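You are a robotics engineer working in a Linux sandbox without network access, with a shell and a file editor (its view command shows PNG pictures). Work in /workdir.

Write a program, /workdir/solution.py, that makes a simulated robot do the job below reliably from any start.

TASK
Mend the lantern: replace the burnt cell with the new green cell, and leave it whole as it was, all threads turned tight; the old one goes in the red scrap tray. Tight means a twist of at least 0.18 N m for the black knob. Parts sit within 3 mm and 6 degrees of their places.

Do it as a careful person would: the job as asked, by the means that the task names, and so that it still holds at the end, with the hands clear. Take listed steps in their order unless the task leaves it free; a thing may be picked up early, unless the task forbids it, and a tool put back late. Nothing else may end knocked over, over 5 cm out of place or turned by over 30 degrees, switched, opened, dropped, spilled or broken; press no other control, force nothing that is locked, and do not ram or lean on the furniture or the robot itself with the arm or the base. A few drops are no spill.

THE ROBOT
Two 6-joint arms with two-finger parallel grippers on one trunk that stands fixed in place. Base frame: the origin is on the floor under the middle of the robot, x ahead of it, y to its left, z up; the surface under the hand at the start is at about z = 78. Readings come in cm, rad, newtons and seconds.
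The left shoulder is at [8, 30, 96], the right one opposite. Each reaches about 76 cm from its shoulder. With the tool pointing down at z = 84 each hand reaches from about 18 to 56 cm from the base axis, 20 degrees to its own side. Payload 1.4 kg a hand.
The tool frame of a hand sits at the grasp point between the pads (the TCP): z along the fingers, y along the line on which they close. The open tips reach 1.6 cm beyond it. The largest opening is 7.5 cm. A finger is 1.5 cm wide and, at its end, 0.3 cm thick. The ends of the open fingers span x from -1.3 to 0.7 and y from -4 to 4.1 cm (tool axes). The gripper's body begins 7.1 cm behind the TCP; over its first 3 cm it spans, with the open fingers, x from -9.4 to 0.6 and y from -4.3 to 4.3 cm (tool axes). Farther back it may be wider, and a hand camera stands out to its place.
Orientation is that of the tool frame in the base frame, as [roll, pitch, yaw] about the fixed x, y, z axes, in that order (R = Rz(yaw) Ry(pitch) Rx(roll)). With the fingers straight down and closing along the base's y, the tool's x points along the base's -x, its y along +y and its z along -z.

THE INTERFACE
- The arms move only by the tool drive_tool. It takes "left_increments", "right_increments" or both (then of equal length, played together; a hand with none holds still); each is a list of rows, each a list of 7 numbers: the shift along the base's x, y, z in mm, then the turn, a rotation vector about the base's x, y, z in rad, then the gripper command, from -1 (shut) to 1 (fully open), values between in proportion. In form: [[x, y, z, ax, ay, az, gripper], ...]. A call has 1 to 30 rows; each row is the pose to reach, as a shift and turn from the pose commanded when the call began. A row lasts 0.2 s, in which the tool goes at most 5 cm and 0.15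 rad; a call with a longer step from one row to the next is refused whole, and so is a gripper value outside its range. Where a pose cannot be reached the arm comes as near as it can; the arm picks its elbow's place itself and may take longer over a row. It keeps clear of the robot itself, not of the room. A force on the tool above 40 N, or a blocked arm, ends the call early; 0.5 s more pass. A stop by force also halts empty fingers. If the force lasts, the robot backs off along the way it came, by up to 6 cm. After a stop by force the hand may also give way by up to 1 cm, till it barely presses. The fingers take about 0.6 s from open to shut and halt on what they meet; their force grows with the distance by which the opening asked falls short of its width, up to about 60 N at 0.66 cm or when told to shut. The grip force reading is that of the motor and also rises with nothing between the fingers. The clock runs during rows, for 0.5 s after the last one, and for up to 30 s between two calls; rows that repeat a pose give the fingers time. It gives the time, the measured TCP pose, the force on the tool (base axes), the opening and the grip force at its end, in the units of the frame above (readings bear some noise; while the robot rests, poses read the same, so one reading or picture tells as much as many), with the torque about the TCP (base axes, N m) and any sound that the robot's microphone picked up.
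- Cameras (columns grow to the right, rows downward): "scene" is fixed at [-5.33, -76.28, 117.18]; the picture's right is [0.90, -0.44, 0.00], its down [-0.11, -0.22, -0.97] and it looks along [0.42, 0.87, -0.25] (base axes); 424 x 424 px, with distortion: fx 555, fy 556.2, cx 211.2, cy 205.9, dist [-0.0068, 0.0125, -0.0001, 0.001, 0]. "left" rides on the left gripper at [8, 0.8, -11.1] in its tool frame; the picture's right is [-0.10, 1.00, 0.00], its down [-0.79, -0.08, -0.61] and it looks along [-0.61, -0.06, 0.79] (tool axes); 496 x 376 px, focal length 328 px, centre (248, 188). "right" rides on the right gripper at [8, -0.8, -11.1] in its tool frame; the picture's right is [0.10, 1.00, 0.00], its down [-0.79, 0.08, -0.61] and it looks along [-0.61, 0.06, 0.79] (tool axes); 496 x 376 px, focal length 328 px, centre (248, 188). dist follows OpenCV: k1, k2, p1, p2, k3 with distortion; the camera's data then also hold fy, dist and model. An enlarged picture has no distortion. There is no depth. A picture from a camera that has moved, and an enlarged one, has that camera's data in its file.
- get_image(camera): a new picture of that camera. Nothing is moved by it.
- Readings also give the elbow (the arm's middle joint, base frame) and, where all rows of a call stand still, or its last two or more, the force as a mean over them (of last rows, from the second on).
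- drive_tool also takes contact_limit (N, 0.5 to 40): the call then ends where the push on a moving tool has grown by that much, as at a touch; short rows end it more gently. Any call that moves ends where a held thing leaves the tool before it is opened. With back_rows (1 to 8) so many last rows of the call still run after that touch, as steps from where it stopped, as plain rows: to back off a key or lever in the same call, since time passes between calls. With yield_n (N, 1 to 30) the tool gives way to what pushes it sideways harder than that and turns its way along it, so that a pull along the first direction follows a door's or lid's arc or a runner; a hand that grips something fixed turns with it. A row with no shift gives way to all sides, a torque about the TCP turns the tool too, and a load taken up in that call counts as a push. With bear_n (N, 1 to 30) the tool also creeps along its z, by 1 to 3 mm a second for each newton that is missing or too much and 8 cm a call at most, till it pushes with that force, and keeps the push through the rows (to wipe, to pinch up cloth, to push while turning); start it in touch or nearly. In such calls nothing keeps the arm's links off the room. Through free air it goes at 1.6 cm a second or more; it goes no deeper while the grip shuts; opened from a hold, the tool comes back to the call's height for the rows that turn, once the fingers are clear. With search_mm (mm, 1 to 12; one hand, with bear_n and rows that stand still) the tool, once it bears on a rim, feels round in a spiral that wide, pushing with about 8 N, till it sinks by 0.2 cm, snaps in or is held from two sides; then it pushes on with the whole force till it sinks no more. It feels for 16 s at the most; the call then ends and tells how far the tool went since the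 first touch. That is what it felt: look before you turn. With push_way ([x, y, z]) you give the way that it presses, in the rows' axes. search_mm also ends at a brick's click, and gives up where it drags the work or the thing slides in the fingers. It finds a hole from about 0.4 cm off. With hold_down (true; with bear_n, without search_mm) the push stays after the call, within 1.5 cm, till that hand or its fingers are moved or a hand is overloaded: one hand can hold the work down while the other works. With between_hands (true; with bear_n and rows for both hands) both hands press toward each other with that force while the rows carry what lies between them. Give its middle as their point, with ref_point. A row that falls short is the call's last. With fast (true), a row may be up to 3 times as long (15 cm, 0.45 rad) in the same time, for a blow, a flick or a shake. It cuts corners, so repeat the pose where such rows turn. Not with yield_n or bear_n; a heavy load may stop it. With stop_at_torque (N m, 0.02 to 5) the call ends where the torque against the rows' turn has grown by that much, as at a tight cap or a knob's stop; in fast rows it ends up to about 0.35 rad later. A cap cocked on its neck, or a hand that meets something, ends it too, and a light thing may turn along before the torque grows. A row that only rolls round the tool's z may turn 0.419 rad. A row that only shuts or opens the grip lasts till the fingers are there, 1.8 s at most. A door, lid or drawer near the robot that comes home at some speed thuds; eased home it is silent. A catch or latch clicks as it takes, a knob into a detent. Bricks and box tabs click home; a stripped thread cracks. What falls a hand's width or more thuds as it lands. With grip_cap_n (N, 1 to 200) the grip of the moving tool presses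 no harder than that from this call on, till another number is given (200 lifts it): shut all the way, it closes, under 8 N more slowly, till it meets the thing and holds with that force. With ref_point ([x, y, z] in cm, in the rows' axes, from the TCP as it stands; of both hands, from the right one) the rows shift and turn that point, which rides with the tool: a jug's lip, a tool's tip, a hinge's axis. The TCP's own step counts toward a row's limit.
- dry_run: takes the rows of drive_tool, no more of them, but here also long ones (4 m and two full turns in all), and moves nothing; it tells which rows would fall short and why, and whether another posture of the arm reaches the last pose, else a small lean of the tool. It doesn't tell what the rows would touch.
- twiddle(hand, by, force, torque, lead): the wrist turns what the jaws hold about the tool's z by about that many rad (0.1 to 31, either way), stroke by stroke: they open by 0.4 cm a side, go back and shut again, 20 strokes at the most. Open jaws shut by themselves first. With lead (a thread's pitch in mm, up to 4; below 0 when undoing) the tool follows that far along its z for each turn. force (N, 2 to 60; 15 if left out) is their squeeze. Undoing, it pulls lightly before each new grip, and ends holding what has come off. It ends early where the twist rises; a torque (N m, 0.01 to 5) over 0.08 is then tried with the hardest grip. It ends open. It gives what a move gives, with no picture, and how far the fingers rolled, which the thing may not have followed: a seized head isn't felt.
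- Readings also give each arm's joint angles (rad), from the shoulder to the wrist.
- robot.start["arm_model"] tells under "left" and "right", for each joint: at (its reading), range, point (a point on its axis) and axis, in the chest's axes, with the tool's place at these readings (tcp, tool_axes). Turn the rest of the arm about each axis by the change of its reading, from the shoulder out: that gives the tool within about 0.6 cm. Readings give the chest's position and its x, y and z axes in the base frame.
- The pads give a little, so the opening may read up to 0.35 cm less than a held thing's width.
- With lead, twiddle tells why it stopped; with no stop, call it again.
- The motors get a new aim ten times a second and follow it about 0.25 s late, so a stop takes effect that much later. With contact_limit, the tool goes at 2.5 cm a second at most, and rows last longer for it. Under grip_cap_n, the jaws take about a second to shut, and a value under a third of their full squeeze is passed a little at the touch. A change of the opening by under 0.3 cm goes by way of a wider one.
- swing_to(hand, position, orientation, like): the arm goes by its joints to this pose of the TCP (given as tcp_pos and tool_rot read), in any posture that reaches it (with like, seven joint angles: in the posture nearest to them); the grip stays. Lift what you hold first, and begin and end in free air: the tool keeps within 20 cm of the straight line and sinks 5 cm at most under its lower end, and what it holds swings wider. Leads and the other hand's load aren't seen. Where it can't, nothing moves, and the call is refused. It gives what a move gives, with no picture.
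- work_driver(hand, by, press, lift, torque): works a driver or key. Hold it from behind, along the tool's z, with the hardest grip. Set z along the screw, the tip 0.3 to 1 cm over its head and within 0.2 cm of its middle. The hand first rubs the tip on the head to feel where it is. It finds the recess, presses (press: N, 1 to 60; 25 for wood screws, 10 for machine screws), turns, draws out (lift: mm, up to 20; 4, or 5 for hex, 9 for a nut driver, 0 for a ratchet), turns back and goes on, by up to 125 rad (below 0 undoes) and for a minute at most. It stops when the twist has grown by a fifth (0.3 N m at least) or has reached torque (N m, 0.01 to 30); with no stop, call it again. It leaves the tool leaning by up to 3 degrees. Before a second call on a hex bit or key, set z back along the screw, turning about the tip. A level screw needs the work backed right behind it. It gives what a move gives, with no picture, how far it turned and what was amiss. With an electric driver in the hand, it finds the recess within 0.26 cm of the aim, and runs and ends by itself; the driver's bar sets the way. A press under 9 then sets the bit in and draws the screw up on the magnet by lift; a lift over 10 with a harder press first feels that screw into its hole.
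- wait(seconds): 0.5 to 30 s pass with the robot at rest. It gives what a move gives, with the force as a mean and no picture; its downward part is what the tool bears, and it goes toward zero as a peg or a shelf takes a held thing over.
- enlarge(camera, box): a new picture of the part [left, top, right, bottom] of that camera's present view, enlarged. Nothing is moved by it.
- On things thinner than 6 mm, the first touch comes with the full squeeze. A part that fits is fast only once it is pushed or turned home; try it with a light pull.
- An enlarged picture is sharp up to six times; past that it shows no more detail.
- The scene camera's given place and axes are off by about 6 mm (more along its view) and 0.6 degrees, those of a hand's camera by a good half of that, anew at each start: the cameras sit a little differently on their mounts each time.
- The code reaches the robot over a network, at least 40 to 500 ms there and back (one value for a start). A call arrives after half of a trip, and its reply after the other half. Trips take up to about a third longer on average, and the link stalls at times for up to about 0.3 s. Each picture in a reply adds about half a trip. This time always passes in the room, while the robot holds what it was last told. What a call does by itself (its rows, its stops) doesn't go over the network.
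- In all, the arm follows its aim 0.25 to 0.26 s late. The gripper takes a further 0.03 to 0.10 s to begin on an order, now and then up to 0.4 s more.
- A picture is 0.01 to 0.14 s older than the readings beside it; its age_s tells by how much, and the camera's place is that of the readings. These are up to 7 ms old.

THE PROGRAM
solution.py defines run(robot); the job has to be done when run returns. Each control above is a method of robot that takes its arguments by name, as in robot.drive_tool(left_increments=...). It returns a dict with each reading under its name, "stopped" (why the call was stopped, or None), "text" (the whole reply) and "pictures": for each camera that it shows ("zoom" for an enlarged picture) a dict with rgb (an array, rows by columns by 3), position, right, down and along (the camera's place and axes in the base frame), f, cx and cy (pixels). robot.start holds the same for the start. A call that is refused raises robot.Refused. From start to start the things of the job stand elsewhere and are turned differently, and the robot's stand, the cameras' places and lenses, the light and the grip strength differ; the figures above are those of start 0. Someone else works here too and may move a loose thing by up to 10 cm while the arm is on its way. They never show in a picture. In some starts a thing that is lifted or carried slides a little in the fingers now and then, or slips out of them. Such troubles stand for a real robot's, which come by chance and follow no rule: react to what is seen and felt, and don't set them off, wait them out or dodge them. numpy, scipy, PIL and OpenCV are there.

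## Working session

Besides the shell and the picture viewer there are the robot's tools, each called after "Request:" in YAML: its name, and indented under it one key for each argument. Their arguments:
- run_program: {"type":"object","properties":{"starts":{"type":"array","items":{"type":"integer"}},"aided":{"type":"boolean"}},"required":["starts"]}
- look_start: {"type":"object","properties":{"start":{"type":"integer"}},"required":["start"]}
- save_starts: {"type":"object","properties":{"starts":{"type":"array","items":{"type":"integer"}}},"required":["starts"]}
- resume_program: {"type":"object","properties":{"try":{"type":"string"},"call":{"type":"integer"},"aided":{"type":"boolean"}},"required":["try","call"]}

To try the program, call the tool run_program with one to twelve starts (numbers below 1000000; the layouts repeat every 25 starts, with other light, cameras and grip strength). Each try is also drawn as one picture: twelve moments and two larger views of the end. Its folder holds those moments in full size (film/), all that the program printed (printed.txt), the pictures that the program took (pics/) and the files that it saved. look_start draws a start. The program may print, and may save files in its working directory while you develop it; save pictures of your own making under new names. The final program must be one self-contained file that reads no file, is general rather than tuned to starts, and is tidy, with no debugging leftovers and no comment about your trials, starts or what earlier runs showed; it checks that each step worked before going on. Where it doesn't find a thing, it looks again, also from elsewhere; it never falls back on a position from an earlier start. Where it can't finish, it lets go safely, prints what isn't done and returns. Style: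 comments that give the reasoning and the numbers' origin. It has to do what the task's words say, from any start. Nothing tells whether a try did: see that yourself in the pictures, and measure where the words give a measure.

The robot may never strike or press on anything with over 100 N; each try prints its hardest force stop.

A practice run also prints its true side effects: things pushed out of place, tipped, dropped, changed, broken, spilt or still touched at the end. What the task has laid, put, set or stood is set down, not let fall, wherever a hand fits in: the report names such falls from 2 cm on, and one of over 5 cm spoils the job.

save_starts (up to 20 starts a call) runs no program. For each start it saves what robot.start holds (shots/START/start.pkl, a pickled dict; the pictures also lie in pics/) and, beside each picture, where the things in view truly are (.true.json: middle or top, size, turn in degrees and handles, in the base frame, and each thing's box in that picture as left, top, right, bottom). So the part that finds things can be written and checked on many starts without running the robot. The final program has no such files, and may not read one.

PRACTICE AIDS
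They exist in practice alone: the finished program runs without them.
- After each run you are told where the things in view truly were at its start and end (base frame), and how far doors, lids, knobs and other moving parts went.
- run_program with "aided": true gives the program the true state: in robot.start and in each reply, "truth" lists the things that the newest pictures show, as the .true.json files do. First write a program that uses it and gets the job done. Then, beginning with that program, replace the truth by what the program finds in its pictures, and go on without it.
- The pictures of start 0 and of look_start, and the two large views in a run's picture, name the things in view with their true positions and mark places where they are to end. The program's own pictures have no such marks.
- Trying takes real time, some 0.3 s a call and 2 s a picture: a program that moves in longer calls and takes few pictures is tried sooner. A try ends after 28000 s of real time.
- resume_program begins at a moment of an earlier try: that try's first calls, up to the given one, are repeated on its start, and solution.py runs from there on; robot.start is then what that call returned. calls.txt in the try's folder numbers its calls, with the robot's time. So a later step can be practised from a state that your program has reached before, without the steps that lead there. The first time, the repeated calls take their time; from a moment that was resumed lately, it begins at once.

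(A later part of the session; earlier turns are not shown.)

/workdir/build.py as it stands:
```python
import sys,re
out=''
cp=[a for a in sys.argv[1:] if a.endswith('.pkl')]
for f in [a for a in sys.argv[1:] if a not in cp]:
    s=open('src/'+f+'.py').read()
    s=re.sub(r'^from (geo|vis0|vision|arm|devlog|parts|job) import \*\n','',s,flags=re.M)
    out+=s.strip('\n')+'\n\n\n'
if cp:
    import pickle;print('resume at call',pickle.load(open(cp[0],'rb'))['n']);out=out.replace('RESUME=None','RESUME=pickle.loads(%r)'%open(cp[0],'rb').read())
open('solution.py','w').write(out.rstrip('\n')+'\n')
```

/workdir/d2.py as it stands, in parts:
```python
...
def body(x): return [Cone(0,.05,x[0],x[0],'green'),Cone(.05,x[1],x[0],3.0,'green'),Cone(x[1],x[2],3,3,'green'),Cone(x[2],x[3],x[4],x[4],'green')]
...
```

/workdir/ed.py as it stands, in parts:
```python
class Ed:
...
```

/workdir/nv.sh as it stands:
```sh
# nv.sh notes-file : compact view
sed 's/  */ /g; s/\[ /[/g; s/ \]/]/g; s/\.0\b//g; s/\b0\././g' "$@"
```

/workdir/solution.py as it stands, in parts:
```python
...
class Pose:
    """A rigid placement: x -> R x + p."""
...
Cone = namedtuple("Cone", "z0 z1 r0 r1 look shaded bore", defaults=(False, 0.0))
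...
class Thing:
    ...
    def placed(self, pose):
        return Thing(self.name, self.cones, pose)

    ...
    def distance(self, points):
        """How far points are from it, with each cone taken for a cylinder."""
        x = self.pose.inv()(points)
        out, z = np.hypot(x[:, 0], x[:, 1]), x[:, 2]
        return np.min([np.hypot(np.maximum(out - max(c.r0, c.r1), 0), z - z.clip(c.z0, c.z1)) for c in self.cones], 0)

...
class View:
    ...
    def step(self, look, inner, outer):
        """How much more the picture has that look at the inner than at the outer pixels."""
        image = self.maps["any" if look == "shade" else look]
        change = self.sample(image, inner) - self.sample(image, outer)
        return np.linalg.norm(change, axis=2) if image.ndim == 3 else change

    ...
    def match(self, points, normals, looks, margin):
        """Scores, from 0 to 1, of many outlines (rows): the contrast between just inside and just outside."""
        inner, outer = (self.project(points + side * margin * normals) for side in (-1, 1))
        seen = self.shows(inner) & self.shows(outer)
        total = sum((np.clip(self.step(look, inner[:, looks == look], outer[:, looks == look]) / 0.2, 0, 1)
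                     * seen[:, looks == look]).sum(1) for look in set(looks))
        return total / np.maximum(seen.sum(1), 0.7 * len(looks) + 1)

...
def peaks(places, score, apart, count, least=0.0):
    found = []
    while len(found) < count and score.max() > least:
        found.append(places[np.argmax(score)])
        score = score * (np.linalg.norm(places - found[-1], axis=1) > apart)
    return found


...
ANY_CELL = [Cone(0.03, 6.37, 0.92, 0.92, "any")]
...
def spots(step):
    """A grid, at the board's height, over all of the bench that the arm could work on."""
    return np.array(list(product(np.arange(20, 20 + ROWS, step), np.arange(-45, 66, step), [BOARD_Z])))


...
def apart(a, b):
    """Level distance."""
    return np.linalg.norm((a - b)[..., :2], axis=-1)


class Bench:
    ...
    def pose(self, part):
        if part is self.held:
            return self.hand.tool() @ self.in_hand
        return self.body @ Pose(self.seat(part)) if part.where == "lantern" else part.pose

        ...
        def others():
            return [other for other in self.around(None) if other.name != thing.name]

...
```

```bash
cd /workdir && cat ed.py; python3 - <<'E'
from ed import Ed
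r=Ed('vision')
r('''        return Thing(self.name, [Cone(c.z0 - by, c.z1 + by, c.r0 + by, c.r1 + by, c.look) for c in self.cones], self.pose)
''','''        cones = [Cone(c.z0 - by, c.z1 + by, c.r0 + by, c.r1 + by, c.look) for c in self.cones]
        return Thing(self.name, cones, self.pose)
''')
r('''            steps, plain = (np.mean([self.step(kind, line - n, line + n) for line in lines], 0) for kind in (look, "any"))
''','''            steps, plain = (np.mean([self.step(kind, line - n, line + n) for line in lines], 0)
                            for kind in (look, "any"))
''')
r('''        return peaks(feet, self.match(feet[:, None] + points @ axes, normals @ axes, looks, margin), 2 * thing.radius, 4, 0.45)
''','''        score = self.match(feet[:, None] + points @ axes, normals @ axes, looks, margin)
        return peaks(feet, score, 2 * thing.radius, 4, 0.45)
''')
r=Ed('job')
r('''        return [Thing("good cell", ANY_CELL, self.body @ Pose(self.burnt.seat * [-1, -1, 1]))] + [
            cell.placed(self.pose(cell)) for cell in (self.burnt, self.new) if cell.where == "lantern" and cell is not without]
''','''        good = Thing("good cell", ANY_CELL, self.body @ Pose(self.burnt.seat * [-1, -1, 1]))
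        return [good] + [cell.placed(self.pose(cell)) for cell in (self.burnt, self.new)
                         if cell.where == "lantern" and cell is not without]
''')
r('''            if any(other.distance(pose.p[None]) < 0.5 for other in others()) or (green and thing.cones[0].look != "green"):
''','''            taken = any(other.distance(pose.p[None]) < 0.5 for other in others())
            if taken or (green and thing.cones[0].look != "green"):
''')
r('''        self.bare &= patches == np.bincount(patches[self.bare & (apart(spots(1), self.body.p) < 10)], minlength=1).argmax()
''','''        near = self.bare & (apart(spots(1), self.body.p) < 10)
        self.bare &= patches == np.bincount(patches[near], minlength=1).argmax()
''')
r('''        """A bare spot about 35 cm from the shoulder, with a clear way to it and room round it; None if there is none."""
''','''        """A bare spot about 35 cm from the shoulder, with a clear way to it and room round it, if there is one."""
''')
E
python3 build.py geo vision parts arm job && awk 'length>120{print FILENAME": "FNR": "length}' solution.py; sh sims.sh 4 2>&1 | tail -5 | cut -c1-200; cat sims.sh
```

```text
class Ed:
    def __init__(s,f): s.f='/workdir/src/'+f+'.py';s.s=open(s.f).read()
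    def __call__(s,a,b):
        assert s.s.count(a)==1,(s.s.count(a),a)
        s.s=s.s.replace(a,b);open(s.f,'w').write(s.s)
    def method(s,name,text):
        """replace a whole method"""
        import re
        m=list(re.finditer(r'^    def '+name+r'\(.*?(?=^    def |^    # [A-Z]|^    @|^\S|\Z)',s.s,re.S|re.M));assert len(m)==1,(name,len(m))
        m=m[0];old=m.group(0);tail=old[len(old.rstrip('\n')):]
        s.s=s.s[:m.start()]+(text.strip('\n')+tail if text else '')+s.s[m.end():];open(s.f,'w').write(s.s)
== 4 Gave up: the knob cannot be found. Not done: screw the knob tight, stand the lantern as it stood, take the han t 969.5 cpu 42 turns 6.14 [{'name': 'black knob', 'centre': [39.0, 28.6, 93.2], 'yaw
grep: /tmp/sim4/notes.txt: No such file or directory

cd /workdir; echo "$@" | tr ' ' '\n' | OMP_NUM_THREADS=1 OPENBLAS_NUM_THREADS=1 xargs -P2 -I{} sh -c 'python3 sim2.py {} > /tmp/so{}.txt 2>&1'
for s in "$@"; do echo "== $s $(grep -v '^grip' /tmp/so$s.txt | tail -3 | cut -c1-110 | tr '\n' ' ')"; grep -E 'TROUBLE|< work_spot|TIGHT WAY|< span' /tmp/sim$s/notes.txt | sed 's/ rise.*//; s/\(span [0-9]* [0-9]*\).*/\1/' | sh nv.sh | uniq | head -24 | tr '\n' ';'; echo; done
```

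Request:
run_program:
  starts: [100,101,102,103,106,107,111,112,116,120,121,124]

```text
start 100: the program ran to its end; ended at 978 s after 524 calls; force stops 0; side effects: none; picture: runs/020_start100/film.png
truly, at the start (base frame, cm): green cell middle [31.6, -0.4, 82.0], turned 160.0 degrees; light tower middle [43.5, 15.0, 86.9], turned -90.0 degrees; lantern globe middle [43.5, 15.0, 88.5], turned -90.0 degrees; lantern hat middle [43.5, 15.0, 91.4], turned -90.0 degrees; black knob middle [43.5, 15.0, 93.4], turned -90.0 degrees; red scrap tray top [42.5, -13.5, 79.2], turned -90.0 degrees; lantern body middle [43.5, 15.0, 86.2], turned -90.0 degrees; grey rework board middle [42.5, 15.0, 79.5], turned -90.0 degrees; battery lead middle [42.5, -45.6, 79.0], turned to -0.0 degrees (shut 0.0, open 110.0); battery lead middle [43.4, -45.8, 79.1], turned to 0.0 degrees (shut 0.0, open 110.0); red scrap tray middle [42.5, -13.5, 80.5], turned -90.0 degrees; driver board middle [41.2, -48.2, 78.6], turned to -0.0 degrees (shut 0.0, open 170.0); battery middle [43.7, -50.4, 79.3], turned 174.0 degrees; battery middle [50.1, -48.0, 79.3], turned 3.0 degrees; driver board middle [47.7, -50.2, 78.6], turned to 0.0 degrees (shut 0.0, open 170.0); battery middle [54.7, -48.0, 79.3], turned 6.0 degrees
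truly, at the end (base frame, cm): light tower middle [41.0, 15.8, 86.9], turned -97.0 degrees; lantern globe middle [41.0, 15.8, 88.5], turned -97.0 degrees; lantern hat middle [41.0, 15.8, 91.4], turned -97.0 degrees; black knob middle [45.8, 31.2, 80.2], turned -53.0 degrees; burnt cell middle [44.0, -14.7, 82.4], turned 125.0 degrees; red scrap tray top [42.5, -13.5, 79.2], turned -90.0 degrees; battery middle [33.8, -48.0, 79.3], turned -4.0 degrees; lantern body middle [40.9, 15.8, 86.2], turned -96.0 degrees; driver board middle [35.9, -50.0, 78.6], turned to -0.0 degrees (shut 0.0, open 170.0); driver board middle [41.2, -48.2, 78.6], turned to -0.0 degrees (shut 0.0, open 170.0); grey rework board middle [42.5, 15.0, 79.5], turned -90.0 degrees; battery middle [43.7, -50.4, 79.3], turned 174.0 degrees; driver board middle [33.2, -59.8, 78.6], turned to -0.0 degrees (shut 0.0, open 170.0); battery middle [35.9, -61.6, 79.3], turned -173.0 degrees; driver board middle [47.7, -50.2, 78.6], turned to 0.0 degrees (shut 0.0, open 170.0); battery middle [50.1, -48.0, 79.3], turned 3.0 degrees
truly, parts that move: battery lead turns from 0 (shut) to 110 (open) degrees: -0 at the start, -0 to -0 on the way, -0 at the end; battery lead turns from 0 (shut) to 110 (open) degrees: 0 at the start, 0 to 0 on the way, 0 at the end; driver board turns from 0 (shut) to 170 (open) degrees: -0 at the start, -0 to -0 on the way, -0 at the end; driver board turns from 0 (shut) to 170 (open) degrees: 0 at the start, 0 to 0 on the way, 0 at the end; driver board turns from 0 (shut) to 170 (open) degrees: -0 at the start, -0 to -0 on the way, -0 at the end; driver board turns from 0 (shut) to 170 (open) degrees: -0 at the start, -0 to -0 on the way, -0 at the end; green press button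 slides from 0 (shut) to 5 (open) mm: -0 at the start, -0 to -0 on the way, -0 at the end; battery lead turns from 0 (shut) to 110 (open) degrees: -0 at the start, -0 to -0 on the way, -0 at the end
Gave up: the knob cannot be found. Not done: screw the knob tight, stand the lantern as it stood, take the hand away.

start 101: the program ran to its end; ended at 956 s after 526 calls; force stops 0; side effects: none; picture: runs/020_start101/film.png
truly, at the start (base frame, cm): green cell middle [36.0, 28.6, 82.0], turned 102.0 degrees; light tower middle [43.5, 25.0, 86.9], turned -90.0 degrees; lantern globe middle [43.5, 25.0, 88.5], turned -90.0 degrees; lantern hat middle [43.5, 25.0, 91.4], turned -90.0 degrees; black knob middle [43.5, 25.0, 93.4], turned -90.0 degrees; battery lead middle [42.5, -35.6, 79.0], turned to -0.0 degrees (shut 0.0, open 110.0); battery lead middle [41.9, -36.1, 78.9], turned to 0.0 degrees (shut 0.0, open 110.0); driver board middle [41.2, -38.2, 78.6], turned to -0.0 degrees (shut 0.0, open 170.0); battery middle [33.8, -38.0, 79.3], turned -4.0 degrees; battery middle [43.7, -40.4, 79.3], turned 174.0 degrees; driver board middle [35.9, -40.0, 78.6], turned to -0.0 degrees (shut 0.0, open 170.0); lantern body middle [43.5, 25.0, 86.2], turned -90.0 degrees; battery lead middle [35.6, -42.1, 78.9], turned to 0.0 degrees (shut 0.0, open 110.0); battery middle [50.1, -38.0, 79.3], turned 3.0 degrees; driver board middle [47.7, -40.2, 78.6], turned to 0.0 degrees (shut 0.0, open 170.0); grey rework board middle [42.5, 25.0, 79.5], turned -90.0 degrees
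truly, at the end (base frame, cm): light tower middle [42.5, 25.2, 86.9], turned -91.0 degrees; lantern globe middle [42.5, 25.2, 88.5], turned -91.0 degrees; lantern hat middle [42.5, 25.2, 91.4], turned -91.0 degrees; black knob middle [42.4, 25.2, 93.4], turned -107.0 degrees; burnt cell middle [44.3, -5.0, 82.4], turned 140.0 degrees; red scrap tray top [42.5, -3.5, 79.2], turned -90.0 degrees; battery middle [33.8, -38.0, 79.3], turned -4.0 degrees; driver board middle [35.9, -40.0, 78.6], turned to -0.0 degrees (shut 0.0, open 170.0); lantern body middle [42.4, 25.2, 86.2], turned -90.0 degrees; driver board middle [33.2, -49.8, 78.6], turned to -0.0 degrees (shut 0.0, open 170.0); driver board middle [41.2, -38.2, 78.6], turned to -0.0 degrees (shut 0.0, open 170.0); grey rework board middle [42.5, 25.0, 79.5], turned -90.0 degrees; battery middle [35.9, -51.6, 79.3], turned -173.0 degrees; battery middle [43.7, -40.4, 79.3], turned 174.0 degrees; battery middle [41.3, -49.2, 79.3], turned 9.0 degrees; driver board middle [47.7, -40.2, 78.6], turned to 0.0 degrees (shut 0.0, open 170.0)
truly, parts that move: battery lead turns from 0 (shut) to 110 (open) degrees: -0 at the start, -0 to -0 on the way, -0 at the end; battery lead turns from 0 (shut) to 110 (open) degrees: 0 at the start, 0 to 0 on the way, 0 at the end; driver board turns from 0 (shut) to 170 (open) degrees: -0 at the start, -0 to -0 on the way, -0 at the end; driver board turns from 0 (shut) to 170 (open) degrees: -0 at the start, -0 to -0 on the way, -0 at the end; battery lead turns from 0 (shut) to 110 (open) degrees: 0 at the start, 0 to 0 on the way, 0 at the end; driver board turns from 0 (shut) to 170 (open) degrees: 0 at the start, 0 to 0 on the way, 0 at the end; battery lead turns from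 0 (shut) to 110 (open) degrees: -0 at the start, -0 to -0 on the way, -0 at the end; driver board turns from 0 (shut) to 170 (open) degrees: -0 at the start, -0 to -0 on the way, -0 at the end
The lantern is mended.

start 102: the program ran to its end; ended at 1202 s after 566 calls; force stops 0; side effects: none; picture: runs/020_start102/film.png
truly, at the start (base frame, cm): green cell middle [45.7, 10.3, 82.0], turned 165.0 degrees; light tower middle [48.5, 20.0, 86.9], turned -90.0 degrees; lantern globe middle [48.5, 20.0, 88.5], turned -90.0 degrees; lantern hat middle [48.5, 20.0, 91.4], turned -90.0 degrees; black knob middle [48.5, 20.0, 93.4], turned -90.0 degrees; red scrap tray top [47.5, -8.5, 79.2], turned -90.0 degrees; lantern body middle [48.5, 20.0, 86.2], turned -90.0 degrees; battery middle [38.8, -43.0, 79.3], turned -4.0 degrees; battery lead middle [47.5, -40.6, 79.0], turned to -0.0 degrees (shut 0.0, open 110.0); battery lead middle [46.9, -41.1, 78.9], turned to 0.0 degrees (shut 0.0, open 110.0); grey rework board middle [47.5, 20.0, 79.5], turned -90.0 degrees; battery lead middle [48.8, -41.6, 79.3], turned to 0.0 degrees (shut 0.0, open 110.0); driver board middle [46.2, -43.2, 78.6], turned to -0.0 degrees (shut 0.0, open 170.0); driver board middle [40.9, -45.0, 78.6], turned to -0.0 degrees (shut 0.0, open 170.0); battery middle [48.7, -45.4, 79.3], turned 174.0 degrees; battery middle [55.1, -43.0, 79.3], turned 3.0 degrees
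truly, at the end (base frame, cm): light tower middle [47.6, 20.2, 86.9], turned -92.0 degrees; lantern globe middle [47.6, 20.2, 88.5], turned -92.0 degrees; lantern hat middle [47.6, 20.2, 91.4], turned -92.0 degrees; black knob middle [47.6, 20.1, 93.4], turned -163.0 degrees; burnt cell middle [47.9, -9.2, 82.4], turned 138.0 degrees; red scrap tray top [47.5, -8.5, 79.2], turned -90.0 degrees; battery middle [38.8, -43.0, 79.3], turned -4.0 degrees; driver board middle [40.9, -45.0, 78.6], turned to -0.0 degrees (shut 0.0, open 170.0); lantern body middle [47.6, 20.1, 86.2], turned -90.0 degrees; driver board middle [46.2, -43.2, 78.6], turned to -0.0 degrees (shut 0.0, open 170.0); driver board middle [38.2, -54.8, 78.6], turned to -0.0 degrees (shut 0.0, open 170.0); grey rework board middle [47.5, 20.0, 79.5], turned -90.0 degrees; battery middle [48.7, -45.4, 79.3], turned 174.0 degrees; battery middle [40.9, -56.6, 79.3], turned -173.0 degrees; battery middle [46.3, -54.2, 79.3], turned 9.0 degrees; driver board middle [52.7, -45.2, 78.6], turned to 0.0 degrees (shut 0.0, open 170.0)
truly, parts that move: battery lead turns from 0 (shut) to 110 (open) degrees: -0 at the start, -0 to -0 on the way, -0 at the end; battery lead turns from 0 (shut) to 110 (open) degrees: 0 at the start, 0 to 0 on the way, 0 at the end; battery lead turns from 0 (shut) to 110 (open) degrees: 0 at the start, 0 to 0 on the way, 0 at the end; driver board turns from 0 (shut) to 170 (open) degrees: -0 at the start, -0 to -0 on the way, -0 at the end; driver board turns from 0 (shut) to 170 (open) degrees: -0 at the start, -0 to -0 on the way, -0 at the end; driver board turns from 0 (shut) to 170 (open) degrees: 0 at the start, 0 to 0 on the way, 0 at the end; driver board turns from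 0 (shut) to 170 (open) degrees: -0 at the start, -0 to -0 on the way, -0 at the end; battery lead turns from 0 (shut) to 110 (open) degrees: 0 at the start, 0 to 0 on the way, 0 at the end
The lantern is mended.

start 103: the program ran to its end; ended at 996 s after 517 calls; force stops 0; side effects: none; picture: runs/020_start103/film.png
truly, at the start (base frame, cm): green cell middle [41.2, 13.2, 82.0], turned -117.0 degrees; light tower middle [38.5, 20.0, 86.9], turned -90.0 degrees; lantern globe middle [38.5, 20.0, 88.5], turned -90.0 degrees; lantern hat middle [38.5, 20.0, 91.4], turned -90.0 degrees; black knob middle [38.5, 20.0, 93.4], turned -90.0 degrees; red scrap tray top [36.6, -4.4, 79.2], turned 15.0 degrees; lantern body middle [38.5, 20.0, 86.2], turned -90.0 degrees; battery lead middle [38.4, -40.8, 79.1], turned to 0.0 degrees (shut 0.0, open 110.0); battery lead middle [37.5, -40.6, 79.0], turned to -0.0 degrees (shut 0.0, open 110.0); battery lead middle [38.8, -41.6, 79.3], turned to 0.0 degrees (shut 0.0, open 110.0); battery lead middle [36.9, -41.1, 78.9], turned to 0.0 degrees (shut 0.0, open 110.0); grey rework board middle [37.5, 20.0, 79.5], turned -90.0 degrees; battery middle [45.1, -43.0, 79.3], turned 3.0 degrees; driver board middle [36.2, -43.2, 78.6], turned to -0.0 degrees (shut 0.0, open 170.0); battery middle [38.7, -45.4, 79.3], turned 174.0 degrees; driver board middle [42.7, -45.2, 78.6], turned to 0.0 degrees (shut 0.0, open 170.0)
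truly, at the end (base frame, cm): light tower middle [37.3, 20.4, 86.9], turned -90.0 degrees; lantern globe middle [37.3, 20.4, 88.5], turned -90.0 degrees; lantern hat middle [37.3, 20.4, 91.4], turned -90.0 degrees; black knob middle [37.4, 20.4, 93.4], turned -92.0 degrees; burnt cell middle [36.8, -4.6, 82.4], turned 134.0 degrees; red scrap tray top [36.6, -4.4, 79.2], turned 15.0 degrees; battery middle [28.8, -43.0, 79.3], turned -4.0 degrees; lantern body middle [37.4, 20.4, 86.2], turned -90.0 degrees; driver board middle [30.9, -45.0, 78.6], turned to -0.0 degrees (shut 0.0, open 170.0); driver board middle [36.2, -43.2, 78.6], turned to -0.0 degrees (shut 0.0, open 170.0); battery lead middle [28.7, -52.0, 79.0], turned to -0.0 degrees (shut 0.0, open 110.0); battery middle [38.7, -45.4, 79.3], turned 174.0 degrees; grey rework board middle [37.5, 20.0, 79.5], turned -90.0 degrees; driver board middle [28.2, -54.8, 78.6], turned to -0.0 degrees (shut 0.0, open 170.0); battery middle [30.9, -56.6, 79.3], turned -173.0 degrees; battery middle [36.3, -54.2, 79.3], turned 9.0 degrees
truly, parts that move: battery lead turns from 0 (shut) to 110 (open) degrees: 0 at the start, 0 to 0 on the way, 0 at the end; battery lead turns from 0 (shut) to 110 (open) degrees: -0 at the start, -0 to -0 on the way, -0 at the end; battery lead turns from 0 (shut) to 110 (open) degrees: 0 at the start, 0 to 0 on the way, 0 at the end; battery lead turns from 0 (shut) to 110 (open) degrees: 0 at the start, 0 to 0 on the way, 0 at the end; driver board turns from 0 (shut) to 170 (open) degrees: -0 at the start, -0 to -0 on the way, -0 at the end; driver board turns from 0 (shut) to 170 (open) degrees: 0 at the start, 0 to 0 on the way, 0 at the end; driver board turns from 0 (shut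) to 170 (open) degrees: -0 at the start, -0 to -0 on the way, -0 at the end; driver board turns from 0 (shut) to 170 (open) degrees: -0 at the start, -0 to -0 on the way, -0 at the end
The lantern is mended.

start 106: the program ran to its end; ended at 1020 s after 501 calls; force stops 0; side effects: none; picture: runs/020_start106/film.png
truly, at the start (base frame, cm): green cell middle [51.7, 16.2, 82.0], turned -13.0 degrees; light tower middle [43.5, 25.0, 86.9], turned -90.0 degrees; lantern globe middle [43.5, 25.0, 88.5], turned -90.0 degrees; lantern hat middle [43.5, 25.0, 91.4], turned -90.0 degrees; black knob middle [43.5, 25.0, 93.4], turned -90.0 degrees; red scrap tray top [42.5, -3.5, 79.2], turned -90.0 degrees; battery lead middle [42.5, -35.6, 79.0], turned to -0.0 degrees (shut 0.0, open 110.0); battery lead middle [41.9, -36.1, 78.9], turned to 0.0 degrees (shut 0.0, open 110.0); battery lead middle [43.4, -35.8, 79.1], turned to 0.0 degrees (shut 0.0, open 110.0); driver board middle [41.2, -38.2, 78.6], turned to -0.0 degrees (shut 0.0, open 170.0); battery middle [43.7, -40.4, 79.3], turned 174.0 degrees; driver board middle [35.9, -40.0, 78.6], turned to -0.0 degrees (shut 0.0, open 170.0); battery middle [50.1, -38.0, 79.3], turned 3.0 degrees; lantern body middle [43.5, 25.0, 86.2], turned -90.0 degrees; driver board middle [47.7, -40.2, 78.6], turned to 0.0 degrees (shut 0.0, open 170.0); grey rework board middle [42.5, 25.0, 79.5], turned -90.0 degrees
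truly, at the end (base frame, cm): light tower middle [42.7, 25.1, 86.9], turned -91.0 degrees; lantern globe middle [42.7, 25.1, 88.5], turned -91.0 degrees; lantern hat middle [42.7, 25.1, 91.4], turned -91.0 degrees; black knob middle [42.7, 25.1, 93.4], turned -110.0 degrees; burnt cell middle [44.7, -5.4, 82.4], turned 134.0 degrees; red scrap tray top [42.5, -3.5, 79.2], turned -90.0 degrees; battery middle [33.8, -38.0, 79.3], turned -4.0 degrees; driver board middle [35.9, -40.0, 78.6], turned to -0.0 degrees (shut 0.0, open 170.0); lantern body middle [42.7, 25.1, 86.2], turned -90.0 degrees; driver board middle [33.2, -49.8, 78.6], turned to -0.0 degrees (shut 0.0, open 170.0); driver board middle [41.2, -38.2, 78.6], turned to -0.0 degrees (shut 0.0, open 170.0); grey rework board middle [42.5, 25.0, 79.5], turned -90.0 degrees; battery middle [35.9, -51.6, 79.3], turned -173.0 degrees; battery middle [43.7, -40.4, 79.3], turned 174.0 degrees; battery middle [41.3, -49.2, 79.3], turned 9.0 degrees; driver board middle [47.7, -40.2, 78.6], turned to 0.0 degrees (shut 0.0, open 170.0)
truly, parts that move: battery lead turns from 0 (shut) to 110 (open) degrees: -0 at the start, -0 to -0 on the way, -0 at the end; battery lead turns from 0 (shut) to 110 (open) degrees: 0 at the start, 0 to 0 on the way, 0 at the end; battery lead turns from 0 (shut) to 110 (open) degrees: 0 at the start, 0 to 0 on the way, 0 at the end; driver board turns from 0 (shut) to 170 (open) degrees: -0 at the start, -0 to -0 on the way, -0 at the end; driver board turns from 0 (shut) to 170 (open) degrees: -0 at the start, -0 to -0 on the way, -0 at the end; driver board turns from 0 (shut) to 170 (open) degrees: 0 at the start, 0 to 0 on the way, 0 at the end; driver board turns from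 0 (shut) to 170 (open) degrees: -0 at the start, -0 to -0 on the way, -0 at the end; battery lead turns from 0 (shut) to 110 (open) degrees: 0 at the start, 0 to 0 on the way, 0 at the end
The lantern is mended.

start 107: the program ran to its end; ended at 1024 s after 506 calls; force stops 0; side effects: none; picture: runs/020_start107/film.png
truly, at the start (base frame, cm): green cell middle [40.6, 35.3, 82.0], turned -167.0 degrees; light tower middle [43.5, 25.0, 86.9], turned -90.0 degrees; lantern globe middle [43.5, 25.0, 88.5], turned -90.0 degrees; lantern hat middle [43.5, 25.0, 91.4], turned -90.0 degrees; black knob middle [43.5, 25.0, 93.4], turned -90.0 degrees; red scrap tray top [46.3, 1.6, 79.2], turned 127.0 degrees; battery lead middle [42.5, -35.6, 79.0], turned to -0.0 degrees (shut 0.0, open 110.0); battery lead middle [41.9, -36.1, 78.9], turned to 0.0 degrees (shut 0.0, open 110.0); battery lead middle [43.4, -35.8, 79.1], turned to 0.0 degrees (shut 0.0, open 110.0); battery lead middle [43.8, -36.6, 79.3], turned to 0.0 degrees (shut 0.0, open 110.0); driver board middle [41.2, -38.2, 78.6], turned to -0.0 degrees (shut 0.0, open 170.0); battery middle [33.8, -38.0, 79.3], turned -4.0 degrees; battery middle [43.7, -40.4, 79.3], turned 174.0 degrees; driver board middle [35.9, -40.0, 78.6], turned to -0.0 degrees (shut 0.0, open 170.0); lantern body middle [43.5, 25.0, 86.2], turned -90.0 degrees; battery middle [50.1, -38.0, 79.3], turned 3.0 degrees
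truly, at the end (base frame, cm): light tower middle [42.1, 25.0, 86.9], turned -90.0 degrees; lantern globe middle [42.1, 25.0, 88.5], turned -90.0 degrees; lantern hat middle [42.1, 25.0, 91.4], turned -91.0 degrees; black knob middle [42.1, 25.0, 93.4], turned -113.0 degrees; burnt cell middle [46.4, 0.5, 82.4], turned 141.0 degrees; red scrap tray top [46.3, 1.6, 79.2], turned 127.0 degrees; battery middle [33.8, -38.0, 79.3], turned -4.0 degrees; driver board middle [35.9, -40.0, 78.6], turned to -0.0 degrees (shut 0.0, open 170.0); lantern body middle [42.1, 25.0, 86.2], turned -90.0 degrees; driver board middle [33.2, -49.8, 78.6], turned to -0.0 degrees (shut 0.0, open 170.0); driver board middle [41.2, -38.2, 78.6], turned to -0.0 degrees (shut 0.0, open 170.0); grey rework board middle [42.5, 25.0, 79.5], turned -90.0 degrees; battery middle [35.9, -51.6, 79.3], turned -173.0 degrees; battery middle [43.7, -40.4, 79.3], turned 174.0 degrees; battery middle [41.3, -49.2, 79.3], turned 9.0 degrees; driver board middle [47.7, -40.2, 78.6], turned to 0.0 degrees (shut 0.0, open 170.0)
truly, parts that move: battery lead turns from 0 (shut) to 110 (open) degrees: -0 at the start, -0 to -0 on the way, -0 at the end; battery lead turns from 0 (shut) to 110 (open) degrees: 0 at the start, 0 to 0 on the way, 0 at the end; battery lead turns from 0 (shut) to 110 (open) degrees: 0 at the start, 0 to 0 on the way, 0 at the end; battery lead turns from 0 (shut) to 110 (open) degrees: 0 at the start, 0 to 0 on the way, 0 at the end; driver board turns from 0 (shut) to 170 (open) degrees: -0 at the start, -0 to -0 on the way, -0 at the end; driver board turns from 0 (shut) to 170 (open) degrees: -0 at the start, -0 to -0 on the way, -0 at the end; battery lead turns from 0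 (shut) to 110 (open) degrees: 0 at the start, 0 to 0 on the way, 0 at the end; driver board turns from 0 (shut) to 170 (open) degrees: -0 at the start, -0 to -0 on the way, -0 at the end
The lantern is mended.

start 111: the program ran to its end; ended at 1177 s after 549 calls; force stops 0; side effects: none; picture: runs/020_start111/film.png
truly, at the start (base frame, cm): green cell middle [40.4, -4.4, 82.0], turned 41.0 degrees; light tower middle [48.5, 10.0, 86.9], turned -90.0 degrees; lantern globe middle [48.5, 10.0, 88.5], turned -90.0 degrees; lantern hat middle [48.5, 10.0, 91.4], turned -90.0 degrees; black knob middle [48.5, 10.0, 93.4], turned -90.0 degrees; red scrap tray top [52.1, -12.9, 79.2], turned 53.0 degrees; lantern body middle [48.5, 10.0, 86.2], turned -90.0 degrees; red scrap tray middle [52.1, -12.9, 80.5], turned 53.0 degrees; grey rework board middle [47.5, 10.0, 79.5], turned -90.0 degrees; battery middle [55.1, -53.0, 79.3], turned 3.0 degrees; battery tray middle [51.5, -60.0, 79.1], turned -90.0 degrees; lantern leaflet middle [72.5, 10.0, 91.3], turned -90.0 degrees
truly, at the end (base frame, cm): light tower middle [47.4, 10.7, 86.9], turned -90.0 degrees; lantern globe middle [47.4, 10.7, 88.5], turned -91.0 degrees; lantern hat middle [47.4, 10.7, 91.4], turned -90.0 degrees; black knob middle [47.3, 10.7, 93.4], turned -95.0 degrees; burnt cell middle [52.5, -13.4, 82.4], turned 137.0 degrees; red scrap tray top [52.1, -12.9, 79.2], turned 53.0 degrees; battery middle [38.8, -53.0, 79.3], turned -4.0 degrees; driver board middle [40.9, -55.0, 78.6], turned to -0.0 degrees (shut 0.0, open 170.0); lantern body middle [47.3, 10.7, 86.2], turned -89.0 degrees; driver board middle [46.2, -53.2, 78.6], turned to -0.0 degrees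 (shut 0.0, open 170.0); grey rework board middle [47.5, 10.0, 79.5], turned -90.0 degrees; battery middle [48.7, -55.4, 79.3], turned 174.0 degrees; driver board middle [38.2, -64.8, 78.6], turned to -0.0 degrees (shut 0.0, open 170.0); battery middle [40.9, -66.6, 79.3], turned -173.0 degrees; driver board middle [52.7, -55.2, 78.6], turned to 0.0 degrees (shut 0.0, open 170.0); battery middle [55.1, -53.0, 79.3], turned 3.0 degrees
truly, parts that move: driver board turns from 0 (shut) to 170 (open) degrees: -0 at the start, -0 to -0 on the way, -0 at the end; driver board turns from 0 (shut) to 170 (open) degrees: -0 at the start, -0 to -0 on the way, -0 at the end; driver board turns from 0 (shut) to 170 (open) degrees: 0 at the start, 0 to 0 on the way, 0 at the end; driver board turns from 0 (shut) to 170 (open) degrees: -0 at the start, -0 to -0 on the way, 0 at the end; green press button slides from 0 (shut) to 5 (open) mm: -0 at the start, -0 to -0 on the way, -0 at the end; driver board turns from 0 (shut) to 170 (open) degrees: -0 at the start, -0 to -0 on the way, -0 at the end
The lantern is mended.

start 112: the program ran to its end; ended at 886 s after 508 calls; force stops 0; side effects: none; picture: runs/020_start112/film.png
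truly, at the start (base frame, cm): green cell middle [49.7, 12.6, 82.0], turned -73.0 degrees; light tower middle [43.5, 25.0, 86.9], turned -90.0 degrees; lantern globe middle [43.5, 25.0, 88.5], turned -90.0 degrees; lantern hat middle [43.5, 25.0, 91.4], turned -90.0 degrees; black knob middle [43.5, 25.0, 93.4], turned -90.0 degrees; red scrap tray top [42.5, -3.5, 79.2], turned -90.0 degrees; battery lead middle [42.5, -35.6, 79.0], turned to -0.0 degrees (shut 0.0, open 110.0); battery lead middle [41.9, -36.1, 78.9], turned to 0.0 degrees (shut 0.0, open 110.0); battery lead middle [43.4, -35.8, 79.1], turned to 0.0 degrees (shut 0.0, open 110.0); battery lead middle [43.8, -36.6, 79.3], turned to 0.0 degrees (shut 0.0, open 110.0); driver board middle [41.2, -38.2, 78.6], turned to -0.0 degrees (shut 0.0, open 170.0); battery middle [33.8, -38.0, 79.3], turned -4.0 degrees; battery middle [43.7, -40.4, 79.3], turned 174.0 degrees; driver board middle [35.9, -40.0, 78.6], turned to -0.0 degrees (shut 0.0, open 170.0); lantern body middle [43.5, 25.0, 86.2], turned -90.0 degrees; battery middle [50.1, -38.0, 79.3], turned 3.0 degrees
truly, at the end (base frame, cm): light tower middle [42.3, 25.1, 86.9], turned -90.0 degrees; lantern globe middle [42.3, 25.1, 88.5], turned -91.0 degrees; lantern hat middle [42.3, 25.1, 91.4], turned -91.0 degrees; black knob middle [42.3, 25.0, 93.4], turned -114.0 degrees; burnt cell middle [44.0, -5.1, 82.4], turned 139.0 degrees; red scrap tray top [42.5, -3.5, 79.2], turned -90.0 degrees; battery middle [33.8, -38.0, 79.3], turned -4.0 degrees; driver board middle [35.9, -40.0, 78.6], turned to -0.0 degrees (shut 0.0, open 170.0); lantern body middle [42.3, 25.0, 86.2], turned -89.0 degrees; driver board middle [33.2, -49.8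, 78.6], turned to -0.0 degrees (shut 0.0, open 170.0); driver board middle [41.2, -38.2, 78.6], turned to -0.0 degrees (shut 0.0, open 170.0); grey rework board middle [42.5, 25.0, 79.5], turned -90.0 degrees; battery middle [35.9, -51.6, 79.3], turned -173.0 degrees; battery middle [43.7, -40.4, 79.3], turned 174.0 degrees; battery middle [41.3, -49.2, 79.3], turned 9.0 degrees; driver board middle [47.7, -40.2, 78.6], turned to 0.0 degrees (shut 0.0, open 170.0)
truly, parts that move: battery lead turns from 0 (shut) to 110 (open) degrees: -0 at the start, -0 to -0 on the way, -0 at the end; battery lead turns from 0 (shut) to 110 (open) degrees: 0 at the start, 0 to 0 on the way, 0 at the end; battery lead turns from 0 (shut) to 110 (open) degrees: 0 at the start, 0 to 0 on the way, 0 at the end; battery lead turns from 0 (shut) to 110 (open) degrees: 0 at the start, 0 to 0 on the way, 0 at the end; driver board turns from 0 (shut) to 170 (open) degrees: -0 at the start, -0 to -0 on the way, -0 at the end; driver board turns from 0 (shut) to 170 (open) degrees: -0 at the start, -0 to -0 on the way, -0 at the end; battery lead turns from 0 (shut) to 110 (open) degrees: 0 at the start, 0 to 0 on the way, 0 at the end; driver board turns from 0 (shut) to 170 (open) degrees: -0 at the start, -0 to -0 on the way, -0 at the end
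The lantern is mended.

start 116: the program ran to its end; ended at 996 s after 531 calls; force stops 0; side effects: none; picture: runs/020_start116/film.png
truly, at the start (base frame, cm): green cell middle [35.5, -14.6, 82.0], turned -72.0 degrees; light tower middle [43.5, 5.0, 86.9], turned -90.0 degrees; lantern globe middle [43.5, 5.0, 88.5], turned -90.0 degrees; lantern hat middle [43.5, 5.0, 91.4], turned -90.0 degrees; black knob middle [43.5, 5.0, 93.4], turned -90.0 degrees; red scrap tray top [42.5, -23.5, 79.2], turned -90.0 degrees; red scrap tray middle [42.5, -23.5, 80.5], turned -90.0 degrees; lantern body middle [43.5, 5.0, 86.2], turned -90.0 degrees; grey rework board middle [42.5, 5.0, 79.5], turned -90.0 degrees; driver board middle [41.2, -58.2, 78.6], turned to -0.0 degrees (shut 0.0, open 170.0); green press button middle [69.6, -29.1, 85.7], slid to -0.0 (shut 0.0, open 0.5); battery middle [33.8, -58.0, 79.3], turned -4.0 degrees; battery middle [50.1, -58.0, 79.3], turned 3.0 degrees; driver board middle [35.9, -60.0, 78.6], turned to -0.0 degrees (shut 0.0, open 170.0); battery middle [43.7, -60.4, 79.3], turned 174.0 degrees; thin nylon block middle [70.5, -37.8, 84.0], turned -78.0 degrees
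truly, at the end (base frame, cm): light tower middle [42.8, 5.7, 86.9], turned -89.0 degrees; lantern globe middle [42.9, 5.7, 88.5], turned -89.0 degrees; lantern hat middle [42.9, 5.7, 91.4], turned -89.0 degrees; black knob middle [42.9, 5.7, 93.4], turned -90.0 degrees; burnt cell middle [43.0, -24.6, 82.4], turned 125.0 degrees; red scrap tray top [42.5, -23.5, 79.2], turned -90.0 degrees; red scrap tray middle [42.5, -23.5, 80.5], turned -90.0 degrees; battery middle [33.8, -58.0, 79.3], turned -4.0 degrees; driver board middle [35.9, -60.0, 78.6], turned to -0.0 degrees (shut 0.0, open 170.0); lantern body middle [42.9, 5.7, 86.2], turned -89.0 degrees; driver board middle [41.2, -58.2, 78.6], turned to -0.0 degrees (shut 0.0, open 170.0); grey rework board middle [42.5, 5.0, 79.5], turned -90.0 degrees; battery middle [43.7, -60.4, 79.3], turned 174.0 degrees; battery middle [50.1, -58.0, 79.3], turned 3.0 degrees; driver board middle [47.7, -60.2, 78.6], turned to 0.0 degrees (shut 0.0, open 170.0); driver board middle [33.2, -69.8, 78.6], turned to -0.0 degrees (shut 0.0, open 170.0)
truly, parts that move: driver board turns from 0 (shut) to 170 (open) degrees: -0 at the start, -0 to -0 on the way, -0 at the end; green press button slides from 0 (shut) to 5 (open) mm: -0 at the start, -0 to -0 on the way, -0 at the end; driver board turns from 0 (shut) to 170 (open) degrees: -0 at the start, -0 to -0 on the way, -0 at the end; driver board turns from 0 (shut) to 170 (open) degrees: 0 at the start, 0 to 0 on the way, 0 at the end; driver board turns from 0 (shut) to 170 (open) degrees: -0 at the start, -0 to -0 on the way, -0 at the end
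The lantern is mended.

start 120: the program ran to its end; ended at 1119 s after 557 calls; force stops 0; side effects: none; picture: runs/020_start120/film.png
truly, at the start (base frame, cm): green cell middle [55.5, -7.4, 82.0], turned 13.0 degrees; light tower middle [48.5, 10.0, 86.9], turned -90.0 degrees; lantern globe middle [48.5, 10.0, 88.5], turned -90.0 degrees; lantern hat middle [48.5, 10.0, 91.4], turned -90.0 degrees; black knob middle [48.5, 10.0, 93.4], turned -90.0 degrees; red scrap tray top [47.5, -18.5, 79.2], turned -90.0 degrees; red scrap tray middle [47.5, -18.5, 80.5], turned -90.0 degrees; lantern body middle [48.5, 10.0, 86.2], turned -90.0 degrees; grey rework board middle [47.5, 10.0, 79.5], turned -90.0 degrees; battery middle [38.8, -53.0, 79.3], turned -4.0 degrees; driver board middle [40.9, -55.0, 78.6], turned to -0.0 degrees (shut 0.0, open 170.0); battery middle [55.1, -53.0, 79.3], turned 3.0 degrees; battery middle [59.7, -53.0, 79.3], turned 6.0 degrees; lantern leaflet middle [71.2, 17.7, 91.3], turned -91.0 degrees; battery tray middle [51.5, -60.0, 79.1], turned -90.0 degrees; driver board middle [62.6, -54.8, 78.6], turned to -0.0 degrees (shut 0.0, open 170.0)
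truly, at the end (base frame, cm): light tower middle [47.7, 10.3, 86.9], turned -89.0 degrees; lantern globe middle [47.7, 10.3, 88.5], turned -89.0 degrees; lantern hat middle [47.7, 10.3, 91.4], turned -89.0 degrees; black knob middle [47.6, 10.3, 93.4], turned -103.0 degrees; burnt cell middle [46.8, -20.8, 82.4], turned 128.0 degrees; red scrap tray top [47.5, -18.5, 79.2], turned -90.0 degrees; battery middle [38.8, -53.0, 79.3], turned -4.0 degrees; driver board middle [40.9, -55.0, 78.6], turned to -0.0 degrees (shut 0.0, open 170.0); driver board middle [46.2, -53.2, 78.6], turned to -0.0 degrees (shut 0.0, open 170.0); lantern body middle [47.6, 10.3, 86.2], turned -89.0 degrees; red scrap tray middle [47.5, -18.5, 80.5], turned -90.0 degrees; grey rework board middle [47.5, 10.0, 79.5], turned -90.0 degrees; battery middle [48.7, -55.4, 79.3], turned 174.0 degrees; driver board middle [38.2, -64.8, 78.6], turned to -0.0 degrees (shut 0.0, open 170.0); battery middle [40.9, -66.6, 79.3], turned -173.0 degrees; driver board middle [52.7, -55.2, 78.6], turned to 0.0 degrees (shut 0.0, open 170.0)
truly, parts that move: driver board turns from 0 (shut) to 170 (open) degrees: -0 at the start, -0 to -0 on the way, -0 at the end; driver board turns from 0 (shut) to 170 (open) degrees: -0 at the start, -0 to -0 on the way, -0 at the end; driver board turns from 0 (shut) to 170 (open) degrees: -0 at the start, -0 to -0 on the way, -0 at the end; driver board turns from 0 (shut) to 170 (open) degrees: 0 at the start, 0 to 0 on the way, 0 at the end; green press button slides from 0 (shut) to 5 (open) mm: -0 at the start, -0 to -0 on the way, -0 at the end; driver board turns from 0 (shut) to 170 (open) degrees: -0 at the start, -0 to -0 on the way, -0 at the end; driver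 board turns from 0 (shut) to 170 (open) degrees: -0 at the start, -0 to -0 on the way, -0 at the end
The lantern is mended.

start 121: the program ran to its end; ended at 1243 s after 585 calls; force stops 0; side effects: none; picture: runs/020_start121/film.png
truly, at the start (base frame, cm): green cell middle [38.7, -0.5, 82.0], turned -56.0 degrees; light tower middle [43.5, 10.0, 86.9], turned -90.0 degrees; lantern globe middle [43.5, 10.0, 88.5], turned -90.0 degrees; lantern hat middle [43.5, 10.0, 91.4], turned -90.0 degrees; black knob middle [43.5, 10.0, 93.4], turned -90.0 degrees; red scrap tray middle [35.4, -12.5, 80.5], turned 80.0 degrees; lantern body middle [43.5, 10.0, 86.2], turned -90.0 degrees; grey rework board middle [42.5, 10.0, 79.5], turned -90.0 degrees; driver board middle [41.2, -53.2, 78.6], turned to -0.0 degrees (shut 0.0, open 170.0); battery middle [33.8, -53.0, 79.3], turned -4.0 degrees; driver board middle [35.9, -55.0, 78.6], turned to -0.0 degrees (shut 0.0, open 170.0); green press button middle [69.6, -24.1, 85.7], slid to -0.0 (shut 0.0, open 0.5); thin nylon block middle [70.5, -32.8, 84.0], turned -78.0 degrees; battery tray middle [46.5, -60.0, 79.1], turned -90.0 degrees; lantern leaflet middle [67.5, 10.0, 91.3], turned -90.0 degrees; air hose middle [83.3, -31.6, 91.3]
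truly, at the end (base frame, cm): light tower middle [42.4, 10.7, 86.9], turned -90.0 degrees; lantern globe middle [42.4, 10.7, 88.5], turned -91.0 degrees; lantern hat middle [42.4, 10.7, 91.4], turned -91.0 degrees; black knob middle [42.4, 10.7, 93.4], turned -102.0 degrees; burnt cell middle [36.0, -13.3, 82.4], turned 129.0 degrees; red scrap tray top [35.5, -12.5, 79.2], turned 80.0 degrees; battery middle [33.8, -53.0, 79.3], turned -4.0 degrees; driver board middle [35.9, -55.0, 78.6], turned to -0.0 degrees (shut 0.0, open 170.0); lantern body middle [42.4, 10.7, 86.2], turned -90.0 degrees; driver board middle [41.2, -53.2, 78.6], turned to -0.0 degrees (shut 0.0, open 170.0); red scrap tray middle [35.5, -12.5, 80.5], turned 80.0 degrees; battery middle [43.7, -55.4, 79.3], turned 174.0 degrees; grey rework board middle [42.6, 10.0, 79.5], turned -90.0 degrees; driver board middle [33.2, -64.8, 78.6], turned to -0.0 degrees (shut 0.0, open 170.0); driver board middle [47.7, -55.2, 78.6], turned to 0.0 degrees (shut 0.0, open 170.0); battery middle [50.1, -53.0, 79.3], turned 3.0 degrees
truly, parts that move: driver board turns from 0 (shut) to 170 (open) degrees: -0 at the start, -0 to -0 on the way, -0 at the end; driver board turns from 0 (shut) to 170 (open) degrees: -0 at the start, -0 to -0 on the way, -0 at the end; green press button slides from 0 (shut) to 5 (open) mm: -0 at the start, -0 to -0 on the way, -0 at the end; driver board turns from 0 (shut) to 170 (open) degrees: -0 at the start, -0 to -0 on the way, -0 at the end; driver board turns from 0 (shut) to 170 (open) degrees: 0 at the start, 0 to 0 on the way, 0 at the end; driver board turns from 0 (shut) to 170 (open) degrees: -0 at the start, -0 to -0 on the way, -0 at the end
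The lantern is mended.

start 124: the program ran to its end; ended at 1206 s after 582 calls; force stops 0; side effects: none; picture: runs/020_start124/film.png
truly, at the start (base frame, cm): green cell middle [55.1, -7.6, 82.0], turned -164.0 degrees; light tower middle [48.5, 10.0, 86.9], turned -90.0 degrees; lantern globe middle [48.5, 10.0, 88.5], turned -90.0 degrees; lantern hat middle [48.5, 10.0, 91.4], turned -90.0 degrees; black knob middle [48.5, 10.0, 93.4], turned -90.0 degrees; red scrap tray top [47.5, -18.5, 79.2], turned -90.0 degrees; red scrap tray middle [47.5, -18.5, 80.5], turned -90.0 degrees; lantern body middle [48.5, 10.0, 86.2], turned -90.0 degrees; grey rework board middle [47.5, 10.0, 79.5], turned -90.0 degrees; battery middle [38.8, -53.0, 79.3], turned -4.0 degrees; driver board middle [46.2, -53.2, 78.6], turned to -0.0 degrees (shut 0.0, open 170.0); driver board middle [40.9, -55.0, 78.6], turned to -0.0 degrees (shut 0.0, open 170.0); battery middle [48.7, -55.4, 79.3], turned 174.0 degrees; battery middle [55.1, -53.0, 79.3], turned 3.0 degrees; driver board middle [52.7, -55.2, 78.6], turned to 0.0 degrees (shut 0.0, open 170.0); battery middle [59.7, -53.0, 79.3], turned 6.0 degrees
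truly, at the end (base frame, cm): light tower middle [47.6, 10.5, 86.9], turned -90.0 degrees; lantern globe middle [47.7, 10.5, 88.5], turned -90.0 degrees; lantern hat middle [47.6, 10.5, 91.4], turned -90.0 degrees; black knob middle [47.6, 10.5, 93.4], turned -31.0 degrees; burnt cell middle [49.0, -19.1, 82.4], turned 127.0 degrees; red scrap tray top [47.5, -18.5, 79.2], turned -90.0 degrees; battery middle [38.8, -53.0, 79.3], turned -4.0 degrees; driver board middle [40.9, -55.0, 78.6], turned to -0.0 degrees (shut 0.0, open 170.0); lantern body middle [47.6, 10.5, 86.2], turned -89.0 degrees; driver board middle [46.2, -53.2, 78.6], turned to -0.0 degrees (shut 0.0, open 170.0); red scrap tray middle [47.5, -18.5, 80.5], turned -90.0 degrees; grey rework board middle [47.5, 10.0, 79.5], turned -90.0 degrees; battery middle [48.7, -55.4, 79.3], turned 174.0 degrees; driver board middle [38.2, -64.8, 78.6], turned to -0.0 degrees (shut 0.0, open 170.0); battery middle [40.9, -66.6, 79.3], turned -173.0 degrees; driver board middle [52.7, -55.2, 78.6], turned to 0.0 degrees (shut 0.0, open 170.0)
truly, parts that move: driver board turns from 0 (shut) to 170 (open) degrees: -0 at the start, -0 to -0 on the way, -0 at the end; driver board turns from 0 (shut) to 170 (open) degrees: -0 at the start, -0 to -0 on the way, -0 at the end; driver board turns from 0 (shut) to 170 (open) degrees: 0 at the start, 0 to 0 on the way, 0 at the end; driver board turns from 0 (shut) to 170 (open) degrees: -0 at the start, -0 to -0 on the way, -0 at the end; green press button slides from 0 (shut) to 5 (open) mm: -0 at the start, -0 to -0 on the way, -0 at the end
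The lantern is mended.
```

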